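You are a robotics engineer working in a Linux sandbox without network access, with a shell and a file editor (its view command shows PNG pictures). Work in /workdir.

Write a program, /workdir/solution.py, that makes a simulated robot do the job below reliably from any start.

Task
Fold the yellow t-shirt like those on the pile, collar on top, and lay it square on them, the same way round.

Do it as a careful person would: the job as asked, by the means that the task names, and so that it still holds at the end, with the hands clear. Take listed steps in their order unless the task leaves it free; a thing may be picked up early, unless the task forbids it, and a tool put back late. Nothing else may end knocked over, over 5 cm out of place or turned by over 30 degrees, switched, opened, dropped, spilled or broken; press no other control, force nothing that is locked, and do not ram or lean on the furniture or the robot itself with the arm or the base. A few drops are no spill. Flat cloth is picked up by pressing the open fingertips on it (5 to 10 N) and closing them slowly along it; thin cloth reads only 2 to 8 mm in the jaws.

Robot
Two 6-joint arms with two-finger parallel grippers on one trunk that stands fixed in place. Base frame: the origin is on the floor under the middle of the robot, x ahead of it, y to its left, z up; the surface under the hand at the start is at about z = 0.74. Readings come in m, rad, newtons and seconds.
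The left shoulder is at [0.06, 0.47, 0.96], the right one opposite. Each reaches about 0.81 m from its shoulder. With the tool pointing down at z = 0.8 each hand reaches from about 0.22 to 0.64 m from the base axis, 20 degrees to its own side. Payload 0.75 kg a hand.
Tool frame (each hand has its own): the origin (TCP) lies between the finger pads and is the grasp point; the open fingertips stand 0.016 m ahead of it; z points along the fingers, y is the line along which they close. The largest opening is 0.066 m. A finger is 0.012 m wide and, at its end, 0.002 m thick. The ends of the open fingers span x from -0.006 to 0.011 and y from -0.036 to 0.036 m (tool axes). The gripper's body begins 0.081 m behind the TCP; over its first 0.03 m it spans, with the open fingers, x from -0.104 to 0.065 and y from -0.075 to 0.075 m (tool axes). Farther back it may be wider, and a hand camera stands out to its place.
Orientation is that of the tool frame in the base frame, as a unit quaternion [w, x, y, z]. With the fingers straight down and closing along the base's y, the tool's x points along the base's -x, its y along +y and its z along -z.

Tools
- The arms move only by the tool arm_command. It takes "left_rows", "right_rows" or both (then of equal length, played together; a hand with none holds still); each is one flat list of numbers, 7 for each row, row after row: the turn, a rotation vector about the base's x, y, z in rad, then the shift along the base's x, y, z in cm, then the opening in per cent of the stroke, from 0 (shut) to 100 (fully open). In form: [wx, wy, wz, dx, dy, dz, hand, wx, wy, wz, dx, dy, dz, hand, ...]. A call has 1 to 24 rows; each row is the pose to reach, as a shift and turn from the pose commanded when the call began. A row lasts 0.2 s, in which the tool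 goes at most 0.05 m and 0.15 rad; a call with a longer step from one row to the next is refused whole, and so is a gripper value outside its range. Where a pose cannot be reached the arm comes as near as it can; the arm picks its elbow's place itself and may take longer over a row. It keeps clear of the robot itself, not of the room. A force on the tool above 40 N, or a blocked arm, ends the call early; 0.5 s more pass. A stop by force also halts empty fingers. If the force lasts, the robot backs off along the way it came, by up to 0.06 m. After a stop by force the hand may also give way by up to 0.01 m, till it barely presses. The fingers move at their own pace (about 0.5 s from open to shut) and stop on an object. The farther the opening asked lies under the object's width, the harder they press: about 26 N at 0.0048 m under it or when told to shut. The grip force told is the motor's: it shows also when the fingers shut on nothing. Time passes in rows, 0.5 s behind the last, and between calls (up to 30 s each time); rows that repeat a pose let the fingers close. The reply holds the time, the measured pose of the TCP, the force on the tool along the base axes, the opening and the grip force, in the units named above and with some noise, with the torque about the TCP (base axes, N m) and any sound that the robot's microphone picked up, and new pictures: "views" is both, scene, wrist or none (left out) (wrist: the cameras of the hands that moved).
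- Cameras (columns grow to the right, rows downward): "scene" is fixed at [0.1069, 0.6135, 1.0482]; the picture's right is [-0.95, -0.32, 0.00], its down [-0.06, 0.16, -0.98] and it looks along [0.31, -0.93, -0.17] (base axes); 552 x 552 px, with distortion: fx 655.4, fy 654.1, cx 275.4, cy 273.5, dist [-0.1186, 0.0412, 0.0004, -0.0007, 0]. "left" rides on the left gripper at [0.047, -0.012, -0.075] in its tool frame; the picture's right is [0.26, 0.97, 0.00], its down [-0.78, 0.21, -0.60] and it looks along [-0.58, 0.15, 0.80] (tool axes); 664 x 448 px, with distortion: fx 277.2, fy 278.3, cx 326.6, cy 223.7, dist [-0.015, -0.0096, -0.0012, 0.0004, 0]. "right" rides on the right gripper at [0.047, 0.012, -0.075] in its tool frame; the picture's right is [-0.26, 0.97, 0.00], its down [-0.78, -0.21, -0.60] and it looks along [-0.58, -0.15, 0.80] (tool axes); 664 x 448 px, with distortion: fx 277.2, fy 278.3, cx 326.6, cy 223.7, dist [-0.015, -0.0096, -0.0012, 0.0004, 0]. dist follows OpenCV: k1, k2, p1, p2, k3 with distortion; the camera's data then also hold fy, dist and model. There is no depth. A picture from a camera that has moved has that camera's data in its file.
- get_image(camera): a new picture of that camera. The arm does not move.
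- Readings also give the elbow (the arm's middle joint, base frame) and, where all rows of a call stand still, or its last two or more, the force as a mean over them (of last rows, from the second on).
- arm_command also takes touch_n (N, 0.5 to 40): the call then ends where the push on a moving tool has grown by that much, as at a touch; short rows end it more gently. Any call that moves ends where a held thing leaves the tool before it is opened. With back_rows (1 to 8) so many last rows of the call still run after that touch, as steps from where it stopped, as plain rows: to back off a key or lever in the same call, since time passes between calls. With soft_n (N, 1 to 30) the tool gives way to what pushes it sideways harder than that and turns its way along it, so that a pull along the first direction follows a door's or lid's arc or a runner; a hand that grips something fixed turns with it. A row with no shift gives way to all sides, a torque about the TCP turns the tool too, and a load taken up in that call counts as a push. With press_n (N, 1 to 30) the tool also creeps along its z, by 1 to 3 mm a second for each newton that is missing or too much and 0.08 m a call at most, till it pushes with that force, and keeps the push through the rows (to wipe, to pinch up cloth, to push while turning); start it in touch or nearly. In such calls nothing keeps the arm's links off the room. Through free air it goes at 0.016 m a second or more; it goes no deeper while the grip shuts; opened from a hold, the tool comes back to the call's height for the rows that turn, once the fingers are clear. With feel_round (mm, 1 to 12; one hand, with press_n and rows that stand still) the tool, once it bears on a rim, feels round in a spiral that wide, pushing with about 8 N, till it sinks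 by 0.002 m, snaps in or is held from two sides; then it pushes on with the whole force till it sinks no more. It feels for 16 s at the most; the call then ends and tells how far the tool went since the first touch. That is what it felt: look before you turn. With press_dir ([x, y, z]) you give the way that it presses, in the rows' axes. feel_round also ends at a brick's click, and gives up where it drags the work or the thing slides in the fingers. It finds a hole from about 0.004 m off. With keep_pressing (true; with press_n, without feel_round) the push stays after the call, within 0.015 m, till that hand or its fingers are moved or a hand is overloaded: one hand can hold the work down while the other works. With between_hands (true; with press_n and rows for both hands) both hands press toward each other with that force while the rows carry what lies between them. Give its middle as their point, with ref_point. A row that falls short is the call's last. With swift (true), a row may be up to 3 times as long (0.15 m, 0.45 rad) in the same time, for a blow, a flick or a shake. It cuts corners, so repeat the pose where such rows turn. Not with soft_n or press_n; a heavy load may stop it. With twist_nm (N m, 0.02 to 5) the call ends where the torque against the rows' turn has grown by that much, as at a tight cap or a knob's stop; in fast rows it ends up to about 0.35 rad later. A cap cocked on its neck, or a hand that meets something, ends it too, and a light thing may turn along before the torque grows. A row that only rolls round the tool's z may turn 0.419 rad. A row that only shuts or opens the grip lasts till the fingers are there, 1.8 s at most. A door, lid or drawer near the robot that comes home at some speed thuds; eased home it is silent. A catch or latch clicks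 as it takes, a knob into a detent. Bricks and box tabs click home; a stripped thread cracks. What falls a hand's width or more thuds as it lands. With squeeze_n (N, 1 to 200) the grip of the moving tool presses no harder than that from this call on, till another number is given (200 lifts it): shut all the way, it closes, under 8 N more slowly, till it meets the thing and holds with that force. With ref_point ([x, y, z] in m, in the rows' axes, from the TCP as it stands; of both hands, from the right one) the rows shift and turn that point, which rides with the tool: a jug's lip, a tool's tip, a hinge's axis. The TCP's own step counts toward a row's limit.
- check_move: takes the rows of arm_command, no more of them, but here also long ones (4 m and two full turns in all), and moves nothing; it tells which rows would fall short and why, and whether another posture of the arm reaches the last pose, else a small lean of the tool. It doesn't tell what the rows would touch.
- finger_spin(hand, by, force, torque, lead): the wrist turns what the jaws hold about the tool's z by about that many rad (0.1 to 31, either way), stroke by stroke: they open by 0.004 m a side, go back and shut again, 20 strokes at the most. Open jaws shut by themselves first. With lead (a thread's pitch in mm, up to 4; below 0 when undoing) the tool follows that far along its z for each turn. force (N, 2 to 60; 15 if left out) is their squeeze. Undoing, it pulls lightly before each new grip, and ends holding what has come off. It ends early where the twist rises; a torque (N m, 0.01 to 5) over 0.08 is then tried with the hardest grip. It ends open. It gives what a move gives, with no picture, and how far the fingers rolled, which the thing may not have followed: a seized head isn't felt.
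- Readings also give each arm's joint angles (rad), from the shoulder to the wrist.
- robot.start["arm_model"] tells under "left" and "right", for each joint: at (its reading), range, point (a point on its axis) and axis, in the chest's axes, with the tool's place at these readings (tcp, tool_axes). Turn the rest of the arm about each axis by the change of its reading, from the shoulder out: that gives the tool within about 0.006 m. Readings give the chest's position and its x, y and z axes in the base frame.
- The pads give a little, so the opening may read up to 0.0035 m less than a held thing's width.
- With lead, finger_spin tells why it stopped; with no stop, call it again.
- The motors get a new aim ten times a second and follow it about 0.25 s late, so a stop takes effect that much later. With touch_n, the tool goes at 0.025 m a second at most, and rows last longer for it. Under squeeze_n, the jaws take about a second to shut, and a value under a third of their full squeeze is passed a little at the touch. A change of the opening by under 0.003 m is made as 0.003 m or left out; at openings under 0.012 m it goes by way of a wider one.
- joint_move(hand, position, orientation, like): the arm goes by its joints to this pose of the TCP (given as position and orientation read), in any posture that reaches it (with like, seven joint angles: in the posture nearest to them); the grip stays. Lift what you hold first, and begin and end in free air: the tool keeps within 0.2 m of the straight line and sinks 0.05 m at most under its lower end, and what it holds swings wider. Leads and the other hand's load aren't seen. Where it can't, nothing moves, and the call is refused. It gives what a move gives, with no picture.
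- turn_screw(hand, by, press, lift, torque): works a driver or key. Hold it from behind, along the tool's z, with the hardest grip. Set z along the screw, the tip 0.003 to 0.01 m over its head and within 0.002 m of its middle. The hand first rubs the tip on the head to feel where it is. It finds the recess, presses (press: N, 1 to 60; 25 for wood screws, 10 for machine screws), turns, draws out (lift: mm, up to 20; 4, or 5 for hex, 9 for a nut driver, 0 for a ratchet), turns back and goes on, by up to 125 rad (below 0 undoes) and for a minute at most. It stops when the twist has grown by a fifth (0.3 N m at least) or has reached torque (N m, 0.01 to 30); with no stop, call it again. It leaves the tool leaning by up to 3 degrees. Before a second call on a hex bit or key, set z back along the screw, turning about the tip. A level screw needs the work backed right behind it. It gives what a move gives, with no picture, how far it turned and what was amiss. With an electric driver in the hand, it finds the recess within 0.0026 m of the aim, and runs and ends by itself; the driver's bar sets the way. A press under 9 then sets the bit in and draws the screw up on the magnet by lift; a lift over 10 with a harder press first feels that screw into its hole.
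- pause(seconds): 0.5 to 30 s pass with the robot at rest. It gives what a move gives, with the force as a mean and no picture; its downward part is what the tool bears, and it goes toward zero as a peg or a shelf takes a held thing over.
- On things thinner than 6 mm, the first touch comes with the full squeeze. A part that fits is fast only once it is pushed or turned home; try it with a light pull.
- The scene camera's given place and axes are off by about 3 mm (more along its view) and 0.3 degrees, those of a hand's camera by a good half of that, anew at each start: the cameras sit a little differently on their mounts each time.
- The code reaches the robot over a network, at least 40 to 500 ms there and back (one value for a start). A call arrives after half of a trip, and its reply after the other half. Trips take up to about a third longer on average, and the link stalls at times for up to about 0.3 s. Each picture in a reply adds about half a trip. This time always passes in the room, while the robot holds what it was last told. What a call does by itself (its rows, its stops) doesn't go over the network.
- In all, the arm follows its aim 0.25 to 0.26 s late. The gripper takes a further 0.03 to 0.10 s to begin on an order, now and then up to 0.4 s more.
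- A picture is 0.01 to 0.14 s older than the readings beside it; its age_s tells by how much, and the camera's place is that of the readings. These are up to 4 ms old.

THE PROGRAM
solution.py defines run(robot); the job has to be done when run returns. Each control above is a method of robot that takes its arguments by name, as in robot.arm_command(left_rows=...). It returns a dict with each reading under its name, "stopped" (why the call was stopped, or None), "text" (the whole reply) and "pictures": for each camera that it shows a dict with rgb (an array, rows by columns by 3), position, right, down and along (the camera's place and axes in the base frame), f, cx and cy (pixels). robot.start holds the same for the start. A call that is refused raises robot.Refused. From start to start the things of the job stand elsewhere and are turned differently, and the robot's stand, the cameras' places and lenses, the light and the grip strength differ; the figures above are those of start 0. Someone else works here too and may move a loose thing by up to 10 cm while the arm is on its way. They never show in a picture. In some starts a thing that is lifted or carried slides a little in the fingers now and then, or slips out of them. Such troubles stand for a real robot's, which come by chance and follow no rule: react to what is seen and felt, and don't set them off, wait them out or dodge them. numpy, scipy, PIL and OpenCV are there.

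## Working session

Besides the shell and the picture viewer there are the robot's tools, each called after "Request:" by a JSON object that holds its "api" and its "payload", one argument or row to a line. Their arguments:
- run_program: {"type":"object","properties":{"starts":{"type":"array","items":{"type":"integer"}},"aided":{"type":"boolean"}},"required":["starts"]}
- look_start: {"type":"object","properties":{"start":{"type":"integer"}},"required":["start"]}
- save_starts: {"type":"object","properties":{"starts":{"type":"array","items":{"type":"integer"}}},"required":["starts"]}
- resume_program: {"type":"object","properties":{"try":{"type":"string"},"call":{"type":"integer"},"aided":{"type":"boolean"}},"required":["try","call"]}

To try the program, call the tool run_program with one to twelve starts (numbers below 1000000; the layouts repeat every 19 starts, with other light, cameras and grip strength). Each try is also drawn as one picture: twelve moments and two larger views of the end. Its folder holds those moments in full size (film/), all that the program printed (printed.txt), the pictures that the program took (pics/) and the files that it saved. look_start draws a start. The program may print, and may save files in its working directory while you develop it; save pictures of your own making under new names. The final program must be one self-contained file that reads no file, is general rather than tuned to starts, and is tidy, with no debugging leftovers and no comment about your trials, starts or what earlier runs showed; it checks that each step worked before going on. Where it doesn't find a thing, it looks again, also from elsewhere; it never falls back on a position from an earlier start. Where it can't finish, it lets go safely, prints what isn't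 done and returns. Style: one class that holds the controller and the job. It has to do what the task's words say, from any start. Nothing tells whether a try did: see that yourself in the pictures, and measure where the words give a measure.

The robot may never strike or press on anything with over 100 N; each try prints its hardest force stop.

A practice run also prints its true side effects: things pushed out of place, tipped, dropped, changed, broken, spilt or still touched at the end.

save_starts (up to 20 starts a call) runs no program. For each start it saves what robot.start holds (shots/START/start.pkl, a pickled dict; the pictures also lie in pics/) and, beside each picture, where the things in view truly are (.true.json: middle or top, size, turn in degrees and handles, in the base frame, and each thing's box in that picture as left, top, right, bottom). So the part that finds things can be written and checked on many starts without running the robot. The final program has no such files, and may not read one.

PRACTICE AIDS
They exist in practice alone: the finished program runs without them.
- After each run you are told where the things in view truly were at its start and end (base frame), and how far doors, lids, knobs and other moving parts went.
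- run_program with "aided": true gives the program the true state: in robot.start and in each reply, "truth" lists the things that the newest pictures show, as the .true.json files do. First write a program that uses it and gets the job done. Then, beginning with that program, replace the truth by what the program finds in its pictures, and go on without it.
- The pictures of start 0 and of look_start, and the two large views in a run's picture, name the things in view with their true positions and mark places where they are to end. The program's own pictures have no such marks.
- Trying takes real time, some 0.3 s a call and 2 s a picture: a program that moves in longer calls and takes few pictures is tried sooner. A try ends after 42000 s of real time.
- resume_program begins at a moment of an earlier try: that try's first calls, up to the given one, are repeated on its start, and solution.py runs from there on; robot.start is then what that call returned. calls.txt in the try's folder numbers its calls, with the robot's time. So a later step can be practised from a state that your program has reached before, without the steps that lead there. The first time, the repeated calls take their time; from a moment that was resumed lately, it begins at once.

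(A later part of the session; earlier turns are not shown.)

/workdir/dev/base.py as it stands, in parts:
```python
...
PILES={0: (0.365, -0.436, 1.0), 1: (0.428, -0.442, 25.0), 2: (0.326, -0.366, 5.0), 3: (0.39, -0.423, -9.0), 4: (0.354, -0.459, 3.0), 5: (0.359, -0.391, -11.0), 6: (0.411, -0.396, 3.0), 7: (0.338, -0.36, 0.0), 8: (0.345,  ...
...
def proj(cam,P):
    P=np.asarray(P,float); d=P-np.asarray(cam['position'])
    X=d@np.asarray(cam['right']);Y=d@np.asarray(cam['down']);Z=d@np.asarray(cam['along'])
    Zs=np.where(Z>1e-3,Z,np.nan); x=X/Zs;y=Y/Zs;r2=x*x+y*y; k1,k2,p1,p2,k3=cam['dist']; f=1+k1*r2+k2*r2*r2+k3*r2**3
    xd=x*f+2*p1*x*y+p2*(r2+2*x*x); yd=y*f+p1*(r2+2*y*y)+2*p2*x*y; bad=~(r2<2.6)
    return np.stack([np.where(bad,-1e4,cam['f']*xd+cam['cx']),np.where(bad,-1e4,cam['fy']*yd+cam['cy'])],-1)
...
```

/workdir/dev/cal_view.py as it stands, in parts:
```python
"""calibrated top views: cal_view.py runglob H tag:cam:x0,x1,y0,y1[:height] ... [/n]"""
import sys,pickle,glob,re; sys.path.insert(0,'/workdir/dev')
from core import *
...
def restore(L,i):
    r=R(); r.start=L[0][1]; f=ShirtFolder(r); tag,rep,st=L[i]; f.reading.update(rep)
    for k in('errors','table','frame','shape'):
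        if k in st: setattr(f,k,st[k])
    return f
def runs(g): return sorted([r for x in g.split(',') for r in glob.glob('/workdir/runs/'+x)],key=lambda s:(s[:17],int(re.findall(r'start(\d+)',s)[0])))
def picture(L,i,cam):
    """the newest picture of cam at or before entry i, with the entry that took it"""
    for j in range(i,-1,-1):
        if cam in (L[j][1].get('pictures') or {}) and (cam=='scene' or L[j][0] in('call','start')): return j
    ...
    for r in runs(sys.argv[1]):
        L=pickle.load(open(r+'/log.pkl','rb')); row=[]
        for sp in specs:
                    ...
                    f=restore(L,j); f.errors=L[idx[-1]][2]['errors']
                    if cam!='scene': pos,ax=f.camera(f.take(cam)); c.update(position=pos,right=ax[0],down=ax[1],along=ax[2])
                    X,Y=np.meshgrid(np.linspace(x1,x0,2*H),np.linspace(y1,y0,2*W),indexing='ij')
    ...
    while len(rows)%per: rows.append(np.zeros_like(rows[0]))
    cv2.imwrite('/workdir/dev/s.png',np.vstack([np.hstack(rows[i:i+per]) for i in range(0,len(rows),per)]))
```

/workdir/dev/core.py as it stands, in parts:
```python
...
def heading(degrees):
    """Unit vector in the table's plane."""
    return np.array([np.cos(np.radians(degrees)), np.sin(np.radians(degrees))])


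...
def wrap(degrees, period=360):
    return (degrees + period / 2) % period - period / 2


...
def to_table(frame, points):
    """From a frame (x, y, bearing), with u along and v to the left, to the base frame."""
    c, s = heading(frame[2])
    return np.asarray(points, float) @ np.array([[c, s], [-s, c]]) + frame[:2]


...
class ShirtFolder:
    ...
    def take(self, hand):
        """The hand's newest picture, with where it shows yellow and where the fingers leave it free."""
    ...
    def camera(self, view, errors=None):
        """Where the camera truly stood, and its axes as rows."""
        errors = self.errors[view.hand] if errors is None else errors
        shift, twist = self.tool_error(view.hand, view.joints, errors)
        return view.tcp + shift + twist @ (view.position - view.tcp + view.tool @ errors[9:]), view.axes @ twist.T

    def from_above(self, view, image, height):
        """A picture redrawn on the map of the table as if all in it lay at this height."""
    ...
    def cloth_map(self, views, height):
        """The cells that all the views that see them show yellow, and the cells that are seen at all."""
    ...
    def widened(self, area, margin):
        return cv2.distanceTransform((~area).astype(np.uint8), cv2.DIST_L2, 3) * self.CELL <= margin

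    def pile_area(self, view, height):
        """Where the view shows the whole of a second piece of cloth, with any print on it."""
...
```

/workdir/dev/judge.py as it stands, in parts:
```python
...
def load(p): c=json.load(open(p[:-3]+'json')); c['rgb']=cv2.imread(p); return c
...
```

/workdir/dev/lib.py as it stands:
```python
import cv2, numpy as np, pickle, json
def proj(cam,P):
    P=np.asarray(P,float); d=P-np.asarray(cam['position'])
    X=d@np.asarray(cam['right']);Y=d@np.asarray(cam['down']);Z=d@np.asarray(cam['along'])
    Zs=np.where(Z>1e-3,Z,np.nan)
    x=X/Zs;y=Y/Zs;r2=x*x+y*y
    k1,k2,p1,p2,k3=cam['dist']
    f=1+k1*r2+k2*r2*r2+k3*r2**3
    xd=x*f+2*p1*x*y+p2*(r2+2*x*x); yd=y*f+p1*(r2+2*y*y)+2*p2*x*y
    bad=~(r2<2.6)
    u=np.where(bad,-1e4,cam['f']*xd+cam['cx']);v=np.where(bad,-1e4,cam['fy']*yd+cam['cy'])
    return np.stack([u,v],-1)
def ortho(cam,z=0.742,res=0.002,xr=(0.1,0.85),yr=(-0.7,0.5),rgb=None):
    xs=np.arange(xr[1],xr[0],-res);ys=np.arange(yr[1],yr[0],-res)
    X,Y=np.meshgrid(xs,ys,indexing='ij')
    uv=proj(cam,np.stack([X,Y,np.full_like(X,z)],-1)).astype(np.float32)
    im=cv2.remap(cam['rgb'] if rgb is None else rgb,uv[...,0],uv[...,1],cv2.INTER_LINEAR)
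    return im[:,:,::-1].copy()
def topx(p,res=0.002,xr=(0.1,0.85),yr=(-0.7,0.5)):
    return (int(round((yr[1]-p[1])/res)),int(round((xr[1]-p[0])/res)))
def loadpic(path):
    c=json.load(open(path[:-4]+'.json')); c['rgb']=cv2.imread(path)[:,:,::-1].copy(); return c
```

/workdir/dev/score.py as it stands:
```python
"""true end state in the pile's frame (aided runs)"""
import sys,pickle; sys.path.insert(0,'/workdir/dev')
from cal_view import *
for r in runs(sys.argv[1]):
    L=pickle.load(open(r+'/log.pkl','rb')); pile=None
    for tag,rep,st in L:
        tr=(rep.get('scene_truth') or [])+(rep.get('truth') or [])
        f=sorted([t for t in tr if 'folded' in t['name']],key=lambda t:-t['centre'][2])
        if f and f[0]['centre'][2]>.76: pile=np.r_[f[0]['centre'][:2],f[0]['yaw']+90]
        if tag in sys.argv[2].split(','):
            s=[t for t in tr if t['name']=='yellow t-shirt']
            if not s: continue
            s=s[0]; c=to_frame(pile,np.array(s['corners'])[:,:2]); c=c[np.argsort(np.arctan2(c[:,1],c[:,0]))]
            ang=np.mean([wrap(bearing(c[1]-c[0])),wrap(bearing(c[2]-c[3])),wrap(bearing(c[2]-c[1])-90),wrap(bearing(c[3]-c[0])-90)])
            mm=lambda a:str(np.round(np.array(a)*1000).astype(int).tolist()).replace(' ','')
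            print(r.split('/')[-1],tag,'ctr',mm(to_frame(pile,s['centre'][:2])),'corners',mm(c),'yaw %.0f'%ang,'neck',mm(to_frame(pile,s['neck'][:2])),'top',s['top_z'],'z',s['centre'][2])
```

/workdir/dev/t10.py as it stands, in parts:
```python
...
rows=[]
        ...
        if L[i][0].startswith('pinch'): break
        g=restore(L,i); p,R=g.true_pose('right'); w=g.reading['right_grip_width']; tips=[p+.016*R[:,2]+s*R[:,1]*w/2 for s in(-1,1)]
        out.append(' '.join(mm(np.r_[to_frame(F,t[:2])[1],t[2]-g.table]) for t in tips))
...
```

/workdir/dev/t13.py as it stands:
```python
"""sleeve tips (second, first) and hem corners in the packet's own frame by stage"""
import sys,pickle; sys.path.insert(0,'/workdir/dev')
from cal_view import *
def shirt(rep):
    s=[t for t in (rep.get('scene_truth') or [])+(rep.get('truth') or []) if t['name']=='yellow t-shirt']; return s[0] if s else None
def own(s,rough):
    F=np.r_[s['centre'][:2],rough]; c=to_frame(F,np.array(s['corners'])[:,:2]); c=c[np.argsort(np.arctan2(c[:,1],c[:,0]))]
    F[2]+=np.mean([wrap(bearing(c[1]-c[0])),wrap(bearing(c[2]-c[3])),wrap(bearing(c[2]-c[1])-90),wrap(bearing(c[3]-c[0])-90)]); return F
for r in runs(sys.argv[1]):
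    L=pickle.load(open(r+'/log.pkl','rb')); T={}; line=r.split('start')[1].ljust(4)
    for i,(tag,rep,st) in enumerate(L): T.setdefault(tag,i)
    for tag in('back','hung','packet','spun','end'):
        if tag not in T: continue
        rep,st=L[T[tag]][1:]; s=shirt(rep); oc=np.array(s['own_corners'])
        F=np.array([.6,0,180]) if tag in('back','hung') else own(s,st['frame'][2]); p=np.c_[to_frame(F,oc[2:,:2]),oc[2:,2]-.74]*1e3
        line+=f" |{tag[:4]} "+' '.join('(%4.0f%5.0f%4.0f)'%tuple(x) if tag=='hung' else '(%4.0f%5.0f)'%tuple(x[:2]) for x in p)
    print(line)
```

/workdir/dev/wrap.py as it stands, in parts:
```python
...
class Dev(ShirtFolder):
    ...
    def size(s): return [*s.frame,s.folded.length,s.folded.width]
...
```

```bash
cd /workdir; export OMP_NUM_THREADS=1; cp dev/core.py dev/core_027.py; cat runs/027_start132/notes.txt; sed -n '/== packet/,$p' runs/027_start132/trace.txt | cut -c1-200 | head -50; echo; cat runs/027_start137/notes.txt
```

```text
cal t=10 [0.741,0.199,-0.02,-0.137] pile [0.4,-0.398,-0.956,0.22,0.181,0.035] key 18 
slid t=28 [0.283,-0.005,1.286] None
pinch1 t=38 [0.0046,0.0026]
side1 t=48 [0.274,-0.023,2.605] [0.247,0.244,0.239,0.323,0.269] None
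pinch2 t=58 [0.005,0.004]
side2 t=68 [0.274,-0.023,2.605] [0.18,0.177,0.172,0.176,0.184] None
back t=80 [0.402,-0.003,0.973,0.42,0.176] None
pinch3 t=91 [0.0053,0.0056]
laid t=94 [0.003,0.003]
hung t=100 [0.003,0.003]
hem t=100 [0.288,-0.002]
laid2 t=102 [0.003,0.003]
packet t=109 [0.373,-0.004,182.689,0.204,0.196] None
spun t=130 [0.409,-0.136,174.653,0.204,0.191] [0.399,-0.398,179.356] the packet won't turn the pile's way round
withdraw t=140 achieve Trouble('a move was cut short: stopped in row 14 (right hand): the arm was blocked; the commanded pose is now the measured one')
withdraw2 t=150 run Trouble("the shirt isn't to be seen on the table")
end t=152 
== packet t=109 [0.373,-0.004,182.689,0.204,0.196] None
t=114.3 real=2278 rows=24 {} stop=None
   r tip=[ 0.371 -0.008  0.066] aim-p=[2. 4. 5.] dR=[ 1. -1.  0.] F=[-0.7, -1.6, 2.0] w=0.066
t=115.1 real=2281 rows=1 {'views': 'wrist'} stop=None
   r tip=[ 0.371 -0.007  0.066] aim-p=[2. 3. 5.] dR=[ 1. -0.  0.] F=[0.0, 0.2, 2.1] w=0.066
t=116.3 real=2292 rows=3 {} stop=None
   r tip=[ 0.374 -0.003  0.02 ] aim-p=[-1. -1. -2.] dR=[-0. -0. -0.] F=[1.1, 1.0, 3.0] w=0.066
t=117.7 real=2339 rows=4 {'press_n': 3, 'press_dir': [0, 0, -1]} stop=None
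   r tip=[ 0.374 -0.002  0.011] aim-p=[-1. -1. -5.] dR=[-0. -0. -0.] F=[1.1, 1.3, 3.0] w=0.066
t=123.1 real=2583 rows=24 {'press_n': 3, 'press_dir': [0, 0, -1]} stop=None
   r tip=[ 0.404 -0.067  0.004] aim-p=[  5. -10.  -5.] dR=[ 1. -0. -2.] F=[6.5, 10.4, 5.7] w=0.066
t=124.7 real=2658 rows=5 {'press_n': 3, 'press_dir': [0, 0, -1]} stop=None
   r tip=[ 0.4   -0.13   0.005] aim-p=[  4. -10.  -5.] dR=[ 1. -0. -2.] F=[6.5, 8.4, 5.1] w=0.066
t=127.1 real=2705 rows=9 {} stop=None
   r tip=[ 0.385 -0.18   0.184] aim-p=[-2.  9. 16.] dR=[ 2. -2.  1.] F=[0.4, -0.1, -5.1] w=0.066
t=129.7 real=2711 rows=10 {'views': 'wrist'} stop=None
   l tip=[0.376 0.187 0.466] aim-p=[-3.  1.  5.] dR=[-0. -1. -0.] F=[-3.1, 0.0, -2.4] w=0.064
   r tip=[ 0.364 -0.351  0.472] aim-p=[-6.  7.  7.] dR=[ 1. -3.  0.] F=[-0.4, 0.5, -2.3] w=0.066
== spun t=130 [0.409,-0.136,174.653,0.204,0.191] [0.399,-0.398,179.356] the packet won't turn the pile's way round
t=133.7 real=2720 rows=16 {} stop=None
   r tip=[ 0.412 -0.146  0.071] aim-p=[-3. 10.  0.] dR=[ 1. -0.  1.] F=[1.7, 1.6, 2.6] w=0.066
t=134.9 real=2732 rows=3 {} stop=None
   r tip=[ 0.409 -0.136  0.019] aim-p=[ 0.  0. -1.] dR=[0. 0. 0.] F=[2.2, 1.2, 3.0] w=0.066
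t=136.2 real=2774 rows=4 {'press_n': 3, 'press_dir': [0, 0, -1]} stop=None
   r tip=[ 0.409 -0.136  0.012] aim-p=[ 0. -0. -5.] dR=[-0.  0.  0.] F=[0.4, -0.4, 3.1] w=0.066
t=139.6 real=2955 rows=19 {'press_n': 3, 'press_dir': [0, 0, -1]} stop=stopped in row 14 (right hand): the arm was blocked; the commanded pose is now the measured one
   r tip=[ 0.399 -0.414  0.007] aim-p=[0. 0. 0.] dR=[0. 0. 0.] F=[0.8, 2.3, 4.8] w=0.0653
   TEXT ['stops so far: 1', 'stopped in row 14 (right hand): the arm was blocked; the commanded pose is now the measured one']
== withdraw t=140 achieve Trouble('a move was cut short: stopped in row 14 (right hand): the arm was blocked; the commanded pose is now the measured one')
t=142.0 real=3089 rows=3 {} stop=None
   l tip=[0.377 0.187 0.466] aim-p=[ 0. -0.  0.] dR=[ 0. -0. -0.] F=[5.3, -1.5, 3.6] w=0.0403
   r tip=[ 0.4   -0.417  0.008] aim-p=[-1.  2. -0.] dR=[0. 0. 0.] F=[3.1, 2.1, 4.1] w=0.0389
   TEXT ['stops so far: 1']
t=143.2 real=3142 rows=3 {} stop=None
   l tip=[0.377 0.187 0.466] aim-p=[ 0. -0.  0.] dR=[-0. -0. -0.] F=[3.4, -0.8, 3.2] w=0.0403
   r tip=[ 0.396 -0.418  0.125] aim-p=[3. 3. 9.] dR=[ 0. -1. -0.] F=[-0.4, 0.9, -4.1] w=0.0386
   TEXT ['stops so far: 1']
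t=147.0 real=3163 rows=14 {'views': 'wrist'} stop=None
   l tip=[0.377 0.187 0.466] aim-p=[-3.  1.  5.] dR=[-0. -1. -0.] F=[7.1, -2.0, 2.8] w=0.064
   r tip=[ 0.366 -0.349  0.475] aim-p=[-8.  4.  5.] dR=[ 1. -2. -0.] F=[-0.3, -0.1, -4.3] w=0.0657
   TEXT ['stops so far: 1']
t=148.5 real=3168 rows=4 {'views': 'wrist'} stop=None
   l tip=[0.337 0.148 0.466] aim-p=[-4.  0.  5.] dR=[-0. -1.  0.] F=[9.5, -3.2, 5.2] w=0.064
   r tip=[ 0.327 -0.39   0.479] aim-p=[-9.  5. -0.] dR=[ 1. -1. -0.] F=[6.9, -1.2, 4.5] w=0.0657
   TEXT ['stops so far: 1']
t=150.0 real=3173 rows=4 {'views': 'wrist'} stop=None
   l tip=[0.338 0.228 0.467] aim-p=[-5. -0.  3.] dR=[-0. -0. -0.] F=[7.1, -2.9, 3.8] w=0.064
   r tip=[ 0.327 -0.31   0.478] aim-p=[-9.  6.  1.] dR=[ 1. -1. -0.] F=[5.9, -0.7, 4.8] w=0.0657
   TEXT ['stops so far: 1']
== withdraw2 t=150 run Trouble("the shirt isn't to be seen on the table")

cal t=10 [0.74,0.198,-0.019,-0.317] pile [0.354,-0.459,3.042,0.219,0.181,0.035] key 4 {'ROLLS': (0.04, 0.13)}
slid t=29 [0.282,-0.005,0.546] None
pinch1 t=40 [0.0045,0.003]
side1 t=49 [0.271,-0.022,1.641] [0.24,0.239,0.239,0.322,0.256] None
pinch2 t=60 [0.0035,0.0032]
side2 t=69 [0.271,-0.022,1.641] [0.177,0.17,0.167,0.163,0.174] None
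back t=81 [0.403,-0.004,-0.322,0.421,0.167] None
pinch3 t=92 [0.0047,0.0045]
laid t=96 [0.0043,0.0025]
hung t=102 [0.004,0.0025]
hem t=102 [0.255,-0.001]
laid2 t=104 [0.004,0.0025]
withdraw t=111 run Trouble('the shirt has folded up askew')
end t=114 
```

View /workdir/runs/027_start132/film.png

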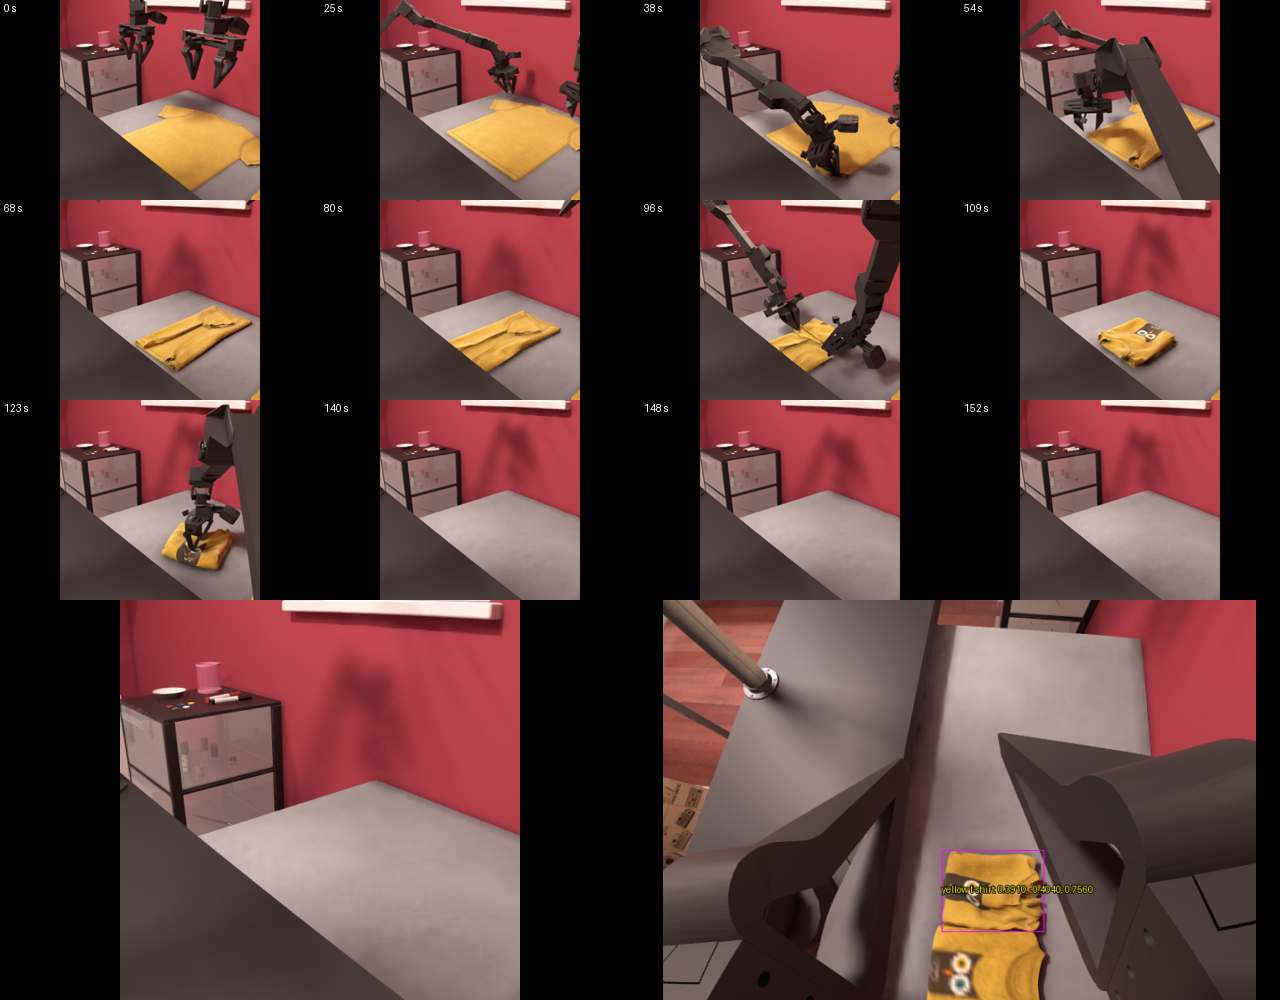

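```bash
cd /workdir; export OMP_NUM_THREADS=1; cat > dev/t14.py <<'E'
"""margins of the tests that tell the pile's collar end"""
import sys,pickle; sys.path.insert(0,'/workdir/dev')
from cal_view import *
from base import PILES
tiles=[]; out=[]
for r in runs(sys.argv[1]):
    L=pickle.load(open(r+'/log.pkl','rb')); k=int(r.split('start')[1]); P=np.array(PILES[k%19],float); line=str(k).ljust(4)
    for tag in('cal','packet','spun'):
        idx=[i for i,x in enumerate(L) if x[0]==tag]
        if not idx: continue
        i=idx[0]; j=picture(L,i,'right')
        if tag=='cal': j=picture(L,j-1,'right')
        f=restore(L,j); st=L[i][2]; f.errors=st['errors']; f.table=st['table']; v=f.take('right'); h=st['pile']['height']
        f.cloth=np.zeros(f.MAP_SHAPE,bool); f.cloth[:,int((P[1]+.16+.75)*1000):]=True
        area=f.pile_area(v,h-.008)
        if area is None: line+=' | none'; continue
        cells=f.cells(area); _,size,angle=cv2.minAreaRect(cells.astype(np.float32)*1000); angle+=90 if size[1]>size[0] else 0; angle=P[2]+wrap(angle-P[2],180)
        along=cells@heading(angle); a,b=np.sum(along>along.max()-.012),np.sum(along<along.min()+.012)
        cloth=f.cloth_map([v],h-.008)[0]; notch=area&~cloth; inner=~f.widened(~area,.012)
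        g=f.from_above(v,v.yellow,h); pr=inner&(g<.5); pu=(f.cells(pr).mean(0)-cells.mean(0))@heading(angle) if pr.sum()>50 else np.nan
        line+=f" | {a/b:.2f} print {pr.sum():5d} {pu*1000:4.0f}"; out.append((a/b,pu))
        if a/b>float(sys.argv[2]):
            im=np.dstack([f.from_above(v,v.grey,h-.008)]*3); im[...,2]+=60*area; im[...,0]+=60*cloth
            x,y=((P[:2]-f.MAP_CORNER)*1000).astype(int); im=np.clip(im[x-150:x+150,y-130:y+130][::-1,::-1],0,255).astype(np.uint8).copy(); cv2.putText(im,f'{k} {tag} {a/b:.2f}',(3,12),0,.45,(255,255,255)); tiles.append(im)
    if len(sys.argv)>3: print(line)
o=np.array(out); print(len(o),'ratio',np.percentile(o[:,0],[0,10,50,90,97,100]).round(2),'print u',np.nanpercentile(o[:,1],[0,50,100]).round(3),np.isnan(o[:,1]).sum())
tiles=tiles[:15]
while len(tiles)%5: tiles.append(tiles[0]*0)
if tiles: cv2.imwrite('/workdir/dev/s.png',np.vstack([np.hstack(tiles[i:i+5]) for i in range(0,len(tiles),5)]))
E
python3 dev/t14.py '027_*' 0.78 v; python3 dev/t14.py '022_*,023_*,024_*,026_*,027_*' 0.85
```

```text
126  | 0.82 print  4478  -62 | 0.82 print  4461  -62 | 0.82 print  4490  -62
127  | 0.80 print  4908  -61 | 0.77 print  4906  -61 | 0.79 print  4906  -61
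128  | 0.78 print  4536  -63 | 0.79 print  4524  -63 | 0.80 print  4532  -63
129  | 0.79 print  4422  -62 | 0.79 print  4407  -63 | 0.79 print  4442  -62
130  | 0.81 print  4248  -62 | 0.84 print  4262  -62 | 0.84 print  4281  -62
131  | 0.81 print  4450  -62 | 0.82 print  4441  -62 | 0.84 print  4411  -62
132  | 0.84 print  4499  -62 | 0.89 print  4488  -62 | 0.93 print  4516  -62
133  | 0.81 print  4373  -63 | 0.81 print  4361  -62 | 0.87 print  4376  -63
134  | 0.76 print  4631  -62 | 0.78 print  4634  -62 | 0.77 print  4632  -62
135  | 0.85 print  4339  -63 | 0.79 print  4387  -63 | 0.84 print  4396  -63
136  | 0.83 print  4452  -63 | 0.85 print  4533  -63 | 0.82 print  4467  -63
137  | 0.77 print  4437  -62
34 ratio [0.76 0.77 0.81 0.85 0.89 0.93] print u [-0.063 -0.062 -0.061] 0
178 ratio [0.65 0.75 0.81 0.86 0.89 0.94] print u [-0.064 -0.062 -0.061] 0
```

View /workdir/dev/s.png

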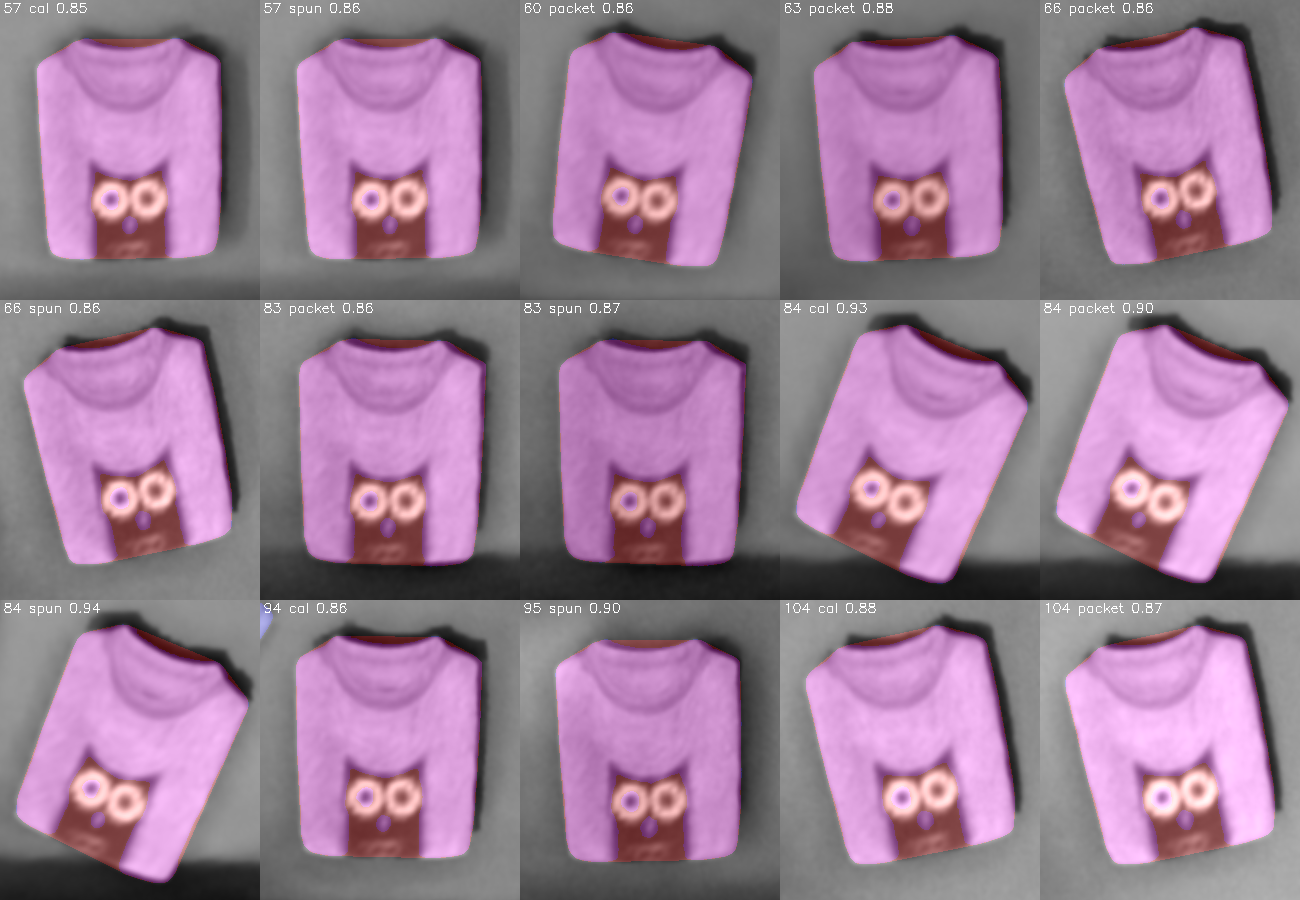

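```bash
cd /workdir; export OMP_NUM_THREADS=1; python3 dev/t13.py '027_*'; python3 dev/score.py '027_*' end; for k in 126 127 128 129 130 131 133 134 135 136; do echo -n "$k "; grep -h "^hem\|^packet\|^lay\|^sq" runs/027_start$k/notes.txt | sed 's/ t=[0-9]*//' | tr '\n' ';' | cut -c1-300; echo; grep -h "^pat" runs/027_start$k/notes.txt | awk '{printf "%s ",$4}'; echo; done; python3 dev/over.py '027_start12*,027_start13[013456]' 0
```

```text
126  |back (  58   57) (  62  -54) |hung ( 156   16   6) ( 190  -44  41) |pack (  -3   13) (  51  -35) |spun (  -3   12) (  50  -38) |end (  -1   11) (  49  -36)
127  |back (  65   63) (  55  -37) |hung ( 202   29  11) ( 203  -33  41) |pack (  28   32) (  53  -28) |spun (  30   30) (  51  -29) |end (  22   20) (  49  -29)
128  |back (  71   50) (  60   15) |hung ( 180   31  10) ( 192   -3  15) |pack (  18   32) (  33    1) |spun (  19   31) (  32   -0) |end (  26   33) (  34    3)
129  |back (  62   42) (  78  -68) |hung ( 211   23   8) ( 196  -42  33) |pack (  24   19) (  44  -33) |spun (  25   15) (  43  -35) |end (  25    8) (  44  -37)
130  |back (  69   60) (  75  -59) |hung ( 212   53  16) ( 199  -39  42) |pack (  49   49) (  47  -39) |spun (  50   47) (  46  -38) |end (  47   48) (  45  -37)
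131  |back (  72   46) (  80  -59) |hung ( 137   16  12) ( 196  -36  35) |pack ( -28    1) (  44  -39) |spun ( -22    2) (  42  -35) |end ( -21   -3) (  41  -42)
132  |back (  72   60) (  68  -52) |hung ( 161    6   5) ( 199  -38  37) |pack (  -5   -5) (  47  -37) |spun (   7    6) ( -48   35) |end (   4   15) ( -47   31)
133  |back (  58   55) (  74  -56) |hung ( 244   18  26) ( 196  -37  52) |pack (  68   17) (  41  -41) |spun (  68   17) (  40  -41) |end (  57   16) (  38  -49)
134  |back (  68   60) (  69  -54) |hung ( 179   -1   5) ( 203  -43  60) |pack (   7   -3) (  52  -39) |spun (   7   -4) (  51  -38) |end (   6   -5) (  50  -38)
135  |back (  74   66) (  65  -34) |hung ( 212   42  15) ( 202  -30  45) |pack (  27   27) (  45  -34) |spun (  28   29) (  43  -36) |end (  28   28) (  44  -36)
136  |back (  63   63) (  61  -59) |hung ( 212   34  20) ( 199  -30  49) |pack (  42   34) (  47  -30) |spun (  44   32) (  47  -32) |end (  46   29) (  50  -28)
137  |back (  52   14) (  74  -57) |hung ( 209   10  28) ( 192  -49   5) |end (  57  -10) (  87   53)
027_start126 end ctr [-6,-7] corners [[-90,-100],[102,-92],[82,100],[-107,82]] yaw 5 neck [97,0] top 0.816 z 0.794
027_start127 end ctr [-2,4] corners [[-80,-86],[102,-87],[96,103],[-102,98]] yaw 2 neck [101,3] top 0.817 z 0.794
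027_start128 end ctr [-4,-4] corners [[-86,-95],[92,-95],[94,91],[-103,80]] yaw 2 neck [99,3] top 0.819 z 0.794
027_start129 end ctr [1,16] corners [[-93,-65],[91,-94],[98,105],[-90,116]] yaw -4 neck [106,9] top 0.822 z 0.794
027_start130 end ctr [-4,-2] corners [[-93,-79],[96,-98],[88,92],[-99,86]] yaw 0 neck [102,-9] top 0.824 z 0.794
027_start131 end ctr [1,7] corners [[-84,-75],[86,-94],[107,95],[-92,103]] yaw -3 neck [106,-3] top 0.818 z 0.794
027_start132 end ctr [-4,154] corners [[98,106],[87,238],[-97,226],[-97,88]] yaw 93 neck [92,145] top 0.791 z 0.756
027_start133 end ctr [2,-3] corners [[-82,-83],[100,-111],[89,102],[-92,91]] yaw 0 neck [104,-16] top 0.819 z 0.794
027_start134 end ctr [-1,-3] corners [[-96,-89],[105,-91],[99,97],[-98,89]] yaw 1 neck [110,-3] top 0.814 z 0.793
027_start135 end ctr [-5,-5] corners [[-106,-91],[93,-110],[105,78],[-98,98]] yaw -4 neck [106,-17] top 0.813 z 0.793
027_start136 end ctr [-2,0] corners [[-91,-83],[92,-105],[101,94],[-92,98]] yaw -3 neck [105,-3] top 0.818 z 0.793
027_start137 end ctr [-118,459] corners [[-30,544],[-35,359],[-178,552],[-195,375]] yaw 41 neck [-86,449] top 0.784 z 0.712
126 hem [0.298,-0.004];packet [0.38,-0.003,183.58,0.21,0.202] None;lay1 [0.009];lay2 [0.009];sq1 [0.006,-0.004,1.0];sq2 [0.004,-0.004,1.0];

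[0.821,0.794] [0.816,0.794] [0.816,0.794] [0.816,0.794] [0.816,0.794] [0.816,0.794] 
127 hem [0.289,-0.001];packet [0.372,-0.005,181.851,0.209,0.2] None;lay1 [0.0101];lay2 [0.0101];sq1 [0.006,0.008,-5.0];sq2 [0.006,0.008,-5.0];

[0.823,0.795] [0.817,0.794] [0.817,0.794] [0.817,0.794] [0.817,0.794] [0.817,0.794] 
128 hem [0.281,-0.003];packet [0.369,0.002,187.445,0.209,0.192] None;lay1 [0.0074];lay2 [0.0074];sq1 [0.006,-0.004,0.0];sq2 [0.006,-0.004,0.0];

[0.825,0.795] [0.819,0.795] [0.819,0.794] [0.819,0.794] [0.819,0.794] [0.819,0.794] 
129 hem [0.284,-0.004];packet [0.364,-0.003,181.504,0.208,0.208] None;lay1 [0.0081];lay2 [0.0081];sq1 [0.012,0.004,-5.0];sq2 [0.012,0.004,-5.0];

[0.828,0.795] [0.822,0.794] [0.822,0.794] [0.822,0.794] [0.822,0.794] [0.822,0.794] 
130 hem [0.282,-0.007];packet [0.363,-0.01,183.438,0.209,0.197] None;lay1 [0.0086];lay2 [0.0086];sq1 [0.008,0.0,0.0];sq2 [0.008,0.0,0.0];

[0.828,0.795] [0.824,0.794] [0.824,0.794] [0.824,0.794] [0.824,0.794] [0.824,0.794] 
131 hem [0.28,-0.005];packet [0.365,-0.018,175.149,0.206,0.193] None;lay1 [0.007];lay2 [0.007];sq1 [0.012,0.012,-5.0];sq2 [0.012,0.012,-5.0];

[0.823,0.795] [0.819,0.795] [0.819,0.795] [0.818,0.794] [0.818,0.794] [0.818,0.794] 
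133 hem [0.29,-0.001];packet [0.376,-0.008,180.107,0.204,0.192] None;lay1 [0.0055];lay2 [0.0055];lay3 [0.007];lay4 [0.0074];sq1 [0.008,0.004,-5.0];sq2 [0.012,0.002,-6.0];

[0.824,0.796] [0.823,0.795] [0.819,0.795] [0.819,0.795] [0.819,0.794] [0.819,0.794] 
134 hem [0.286,-0.007];packet [0.365,-0.007,183.511,0.215,0.195] None;lay1 [0.008];lay2 [0.008];sq1 [0.01,0.0,-2.0];sq2 [0.012,-0.002,-1.0];

[0.818,0.794] [0.814,0.793] [0.814,0.793] [0.814,0.793] [0.814,0.793] [0.814,0.793] 
135 hem [0.291,-0.002];packet [0.372,-0.01,181.917,0.216,0.199] None;lay1 [0.0116];lay2 [0.0116];sq1 [0.004,-0.004,-4.0];sq2 [0.004,-0.004,-4.0];

[0.816,0.794] [0.816,0.793] [0.813,0.793] [0.813,0.793] [0.813,0.793] [0.813,0.793] 
136 hem [0.29,-0.002];packet [0.37,-0.005,183.631,0.21,0.202] None;lay1 [0.0098];lay2 [0.0098];sq1 [0.012,0.002,-2.0];sq2 [0.01,0.0,-3.0];

[0.824,0.794] [0.819,0.794] [0.819,0.793] [0.819,0.793] [0.819,0.793] [0.818,0.793] 
```

View /workdir/dev/s.png

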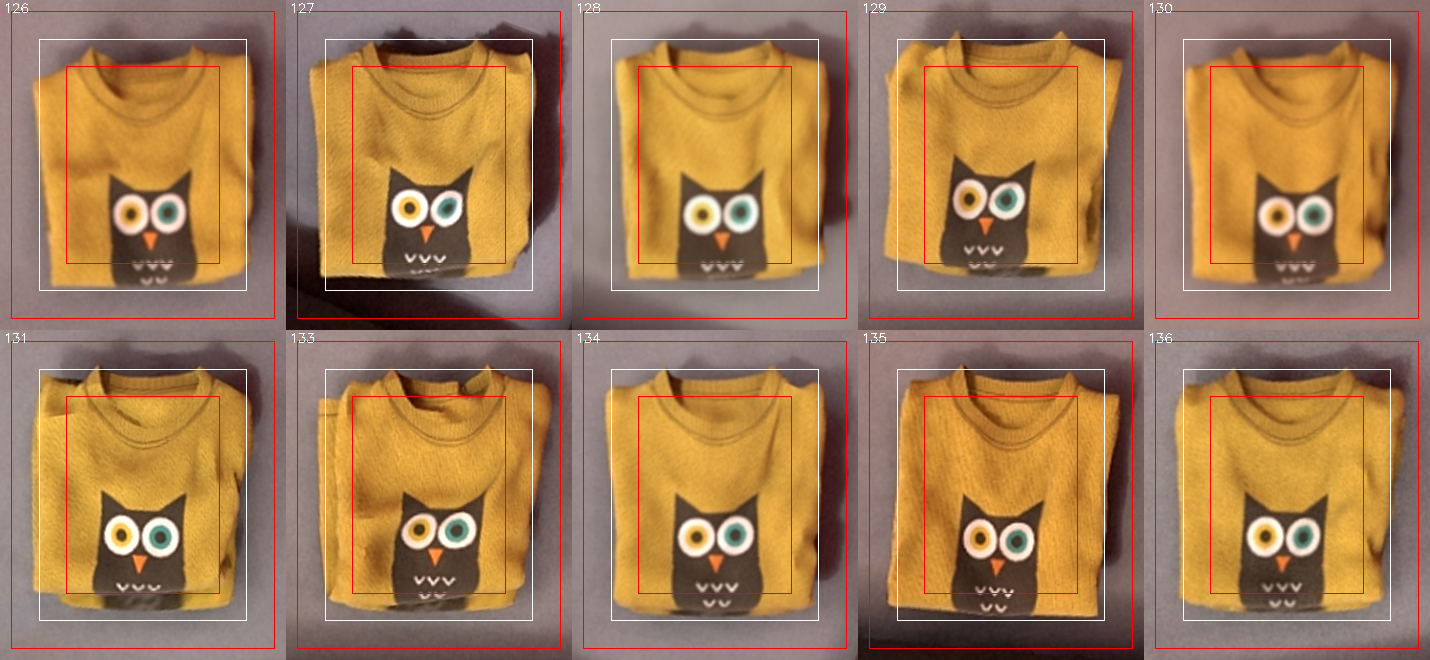

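```bash
cd /workdir; export OMP_NUM_THREADS=1; cat dev/t10.py; python3 dev/t10.py '026_start11[4-8],026_start12[01],027_start12*,027_start13[013456]' 2>&1 | tail -30; cp dev/s.png dev/s1.png; cat > dev/t15.py <<'E'
"""the packet at 'spun' in its own frame from both hand cameras, and the scene camera after the first lift and the carry"""
import sys,pickle; sys.path.insert(0,'/workdir/dev')
from cal_view import *
S=1100; rows=[]
def gain(im): return np.clip(im*min(2.2,235/max(np.percentile(im[...,2],97),1)),0,255).astype(np.uint8).copy()
def top(L,i,cam,F,h):
    j=picture(L,i,cam); c=dict(L[j][1]['pictures'][cam]); f=restore(L,j)
    pos,ax=f.camera(f.take(cam)); c.update(position=pos,right=ax[0],down=ax[1],along=ax[2])
    U,V=np.meshgrid(np.linspace(.125,-.125,int(.25*S)),np.linspace(.125,-.125,int(.25*S)),indexing='ij')
    uv=proj(c,np.dstack([to_table(F,np.stack([U,V],-1)),np.full_like(U,h)])).astype(np.float32)
    return gain(cv2.remap(c['rgb'],uv[...,0],uv[...,1],cv2.INTER_CUBIC)[...,::-1])
def scene(L,i,p,W=380,H=275):
    c=L[picture(L,i,'scene')][1]['pictures']['scene']; u=proj(c,p[None])[0]; s=W/(c['f']*.36/np.linalg.norm(p-c['position']))
    return gain(cv2.warpAffine(c['rgb'][...,::-1].copy(),np.array([[s,0,W/2-s*u[0]],[0,s,H/2-s*u[1]]]),(W,H),flags=cv2.INTER_CUBIC))
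for r in runs(sys.argv[1]):
    L=pickle.load(open(r+'/log.pkl','rb')); T={}
    for i,x in enumerate(L): T.setdefault(x[0],i)
    F=L[T['spun']][2]['frame']; row=[top(L,T['spun'],'right',F,.755),top(L,T['spun'],'left',F,.755),scene(L,T['spun'],np.r_[F[:2],.76]),scene(L,T['lay1'],np.r_[F[:2],.76])]
    cv2.putText(row[0],r.split('start')[1]+' w %.1f'%(1000*L[T['lay1']][1]['right_grip_width']),(3,12),0,.45,(255,255,255)); rows.append(np.hstack(row))
cv2.imwrite('/workdir/dev/s.png',np.vstack(rows))
E
python3 dev/t15.py '027_start12[78],027_start13[135]'
```

```text
import sys,pickle; sys.path.insert(0,'/workdir/dev')
from cal_view import *
mm=lambda a:str(np.round(np.array(a)*1000).astype(int).tolist()).replace(' ','')
rows=[]
for r in runs(sys.argv[1]):
    L=pickle.load(open(r+'/log.pkl','rb')); i0=[i for i,x in enumerate(L) if x[0]=='spun']
    if not i0: continue
    i0=i0[0]; F=L[i0][2]['frame']; out=[]; ims=[]
    for i in range(i0+1,len(L)):
        if L[i][0].startswith('pinch'): break
        g=restore(L,i); p,R=g.true_pose('right'); w=g.reading['right_grip_width']; tips=[p+.016*R[:,2]+s*R[:,1]*w/2 for s in(-1,1)]
        out.append(' '.join(mm(np.r_[to_frame(F,t[:2])[1],t[2]-g.table]) for t in tips))
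        if L[i][1].get('pictures'): ims.append(L[i][1]['pictures']['right']['rgb'])
    print(r.split('/')[-1],'W',mm(L[i0][2]['folded']['width']),' | '.join(out[-4:]),'w',mm(w*10),L[i-2][1]['right_contact_force'],L[i-1][1]['right_contact_force'])
    im=ims[0][::-1,::-1,::-1][60:400,110:560]; im=np.clip(im*min(2.2,235/max(np.percentile(im[...,2],97),1)),0,255).astype(np.uint8); im=cv2.resize(im,(315,238),interpolation=cv2.INTER_AREA); cv2.putText(im,r.split('start')[1],(3,14),0,.5,(255,255,255)); rows.append(im)
while len(rows)%4: rows.append(rows[0]*0)
cv2.imwrite('/workdir/dev/s.png',np.vstack([np.hstack(rows[i:i+4]) for i in range(0,len(rows),4)]))
026_start114 W 190 [-106,61] [-41,67] | [-104,14] [-38,21] | [-102,-1] [-37,7] | [-46,6] [-37,7] w 85 [-2.5, -1.5, 15.7] [-3.5, -5.0, 9.9]
026_start115 W 184 [-102,63] [-39,69] | [-98,15] [-34,22] | [-97,-1] [-34,6] | [-40,5] [-33,6] w 78 [-0.9, -2.7, 17.5] [-1.5, -4.9, 10.2]
026_start116 W 189 [-98,69] [-35,75] | [-101,13] [-37,20] | [-99,-3] [-36,4] | [-45,3] [-36,4] w 84 [-2.5, -2.5, 16.3] [-3.2, -7.3, 13.2]
026_start117 W 192 [-112,59] [-48,65] | [-104,14] [-41,21] | [-103,-1] [-40,6] | [-48,5] [-40,6] w 83 [-3.2, -2.1, 13.2] [-5.5, -6.4, 11.7]
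026_start118 W 195 [-107,62] [-44,68] | [-105,13] [-42,20] | [-104,-2] [-41,5] | [-45,3] [-39,4] w 67 [-3.3, -3.9, 21.6] [-2.7, -6.1, 10.7]
026_start120 W 193 [-111,59] [-47,66] | [-107,13] [-43,20] | [-105,-1] [-42,7] | [-49,6] [-40,7] w 83 [-2.0, -2.8, 14.8] [-5.2, -6.6, 12.0]
026_start121 W 196 [-104,61] [-41,67] | [-106,13] [-42,20] | [-104,1] [-41,8] | [-47,7] [-40,8] w 71 [-2.6, -3.0, 13.3] [-3.7, -5.6, 10.8]
027_start126 W 197 [-112,61] [-49,67] | [-106,12] [-43,19] | [-105,-1] [-42,7] | [-50,5] [-41,6] w 90 [-2.5, -2.0, 17.8] [-1.4, -4.6, 13.0]
027_start127 W 194 [-109,64] [-43,72] | [-106,13] [-41,20] | [-106,-1] [-40,6] | [-49,4] [-38,5] w 105 [-4.5, -4.1, 22.3] [-0.3, -4.7, 11.2]
027_start128 W 186 [-102,64] [-36,70] | [-101,13] [-35,20] | [-101,-4] [-35,4] | [-42,2] [-34,3] w 83 [-5.7, -4.1, 23.9] [-3.3, -6.8, 12.1]
027_start129 W 206 [-115,64] [-49,70] | [-114,14] [-49,21] | [-114,-2] [-48,5] | [-55,4] [-47,5] w 87 [-3.3, -3.5, 17.3] [-4.8, -7.0, 12.3]
027_start130 W 193 [-113,59] [-47,65] | [-105,15] [-40,22] | [-104,2] [-38,9] | [-46,8] [-38,9] w 88 [-3.5, -3.0, 13.4] [-4.8, -5.8, 11.6]
027_start131 W 189 [-108,61] [-45,68] | [-102,13] [-39,20] | [-101,1] [-37,8] | [-43,7] [-36,7] w 73 [-2.7, -2.5, 13.1] [-7.3, -6.3, 11.3]
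027_start133 W 192 [-108,62] [-44,68] | [-103,14] [-39,21] | [-101,-1] [-38,6] | [-43,5] [-38,6] w 55 [-2.1, -3.0, 15.1] [-3.2, -6.6, 11.5]
027_start134 W 192 [-104,65] [-39,72] | [-105,13] [-39,20] | [-104,-2] [-39,5] | [-46,4] [-38,5] w 83 [-2.7, -3.5, 20.5] [-1.9, -5.5, 10.8]
027_start135 W 197 [-104,60] [-40,66] | [-106,13] [-42,20] | [-105,0] [-41,7] | [-50,6] [-38,7] w 118 [-2.9, -3.5, 16.8] [-1.4, -5.2, 11.3]
027_start136 W 198 [-114,64] [-48,71] | [-109,12] [-43,19] | [-108,-4] [-43,3] | [-49,1] [-39,2] w 101 [-3.1, -2.0, 19.8] [-5.4, -6.1, 12.6]
```

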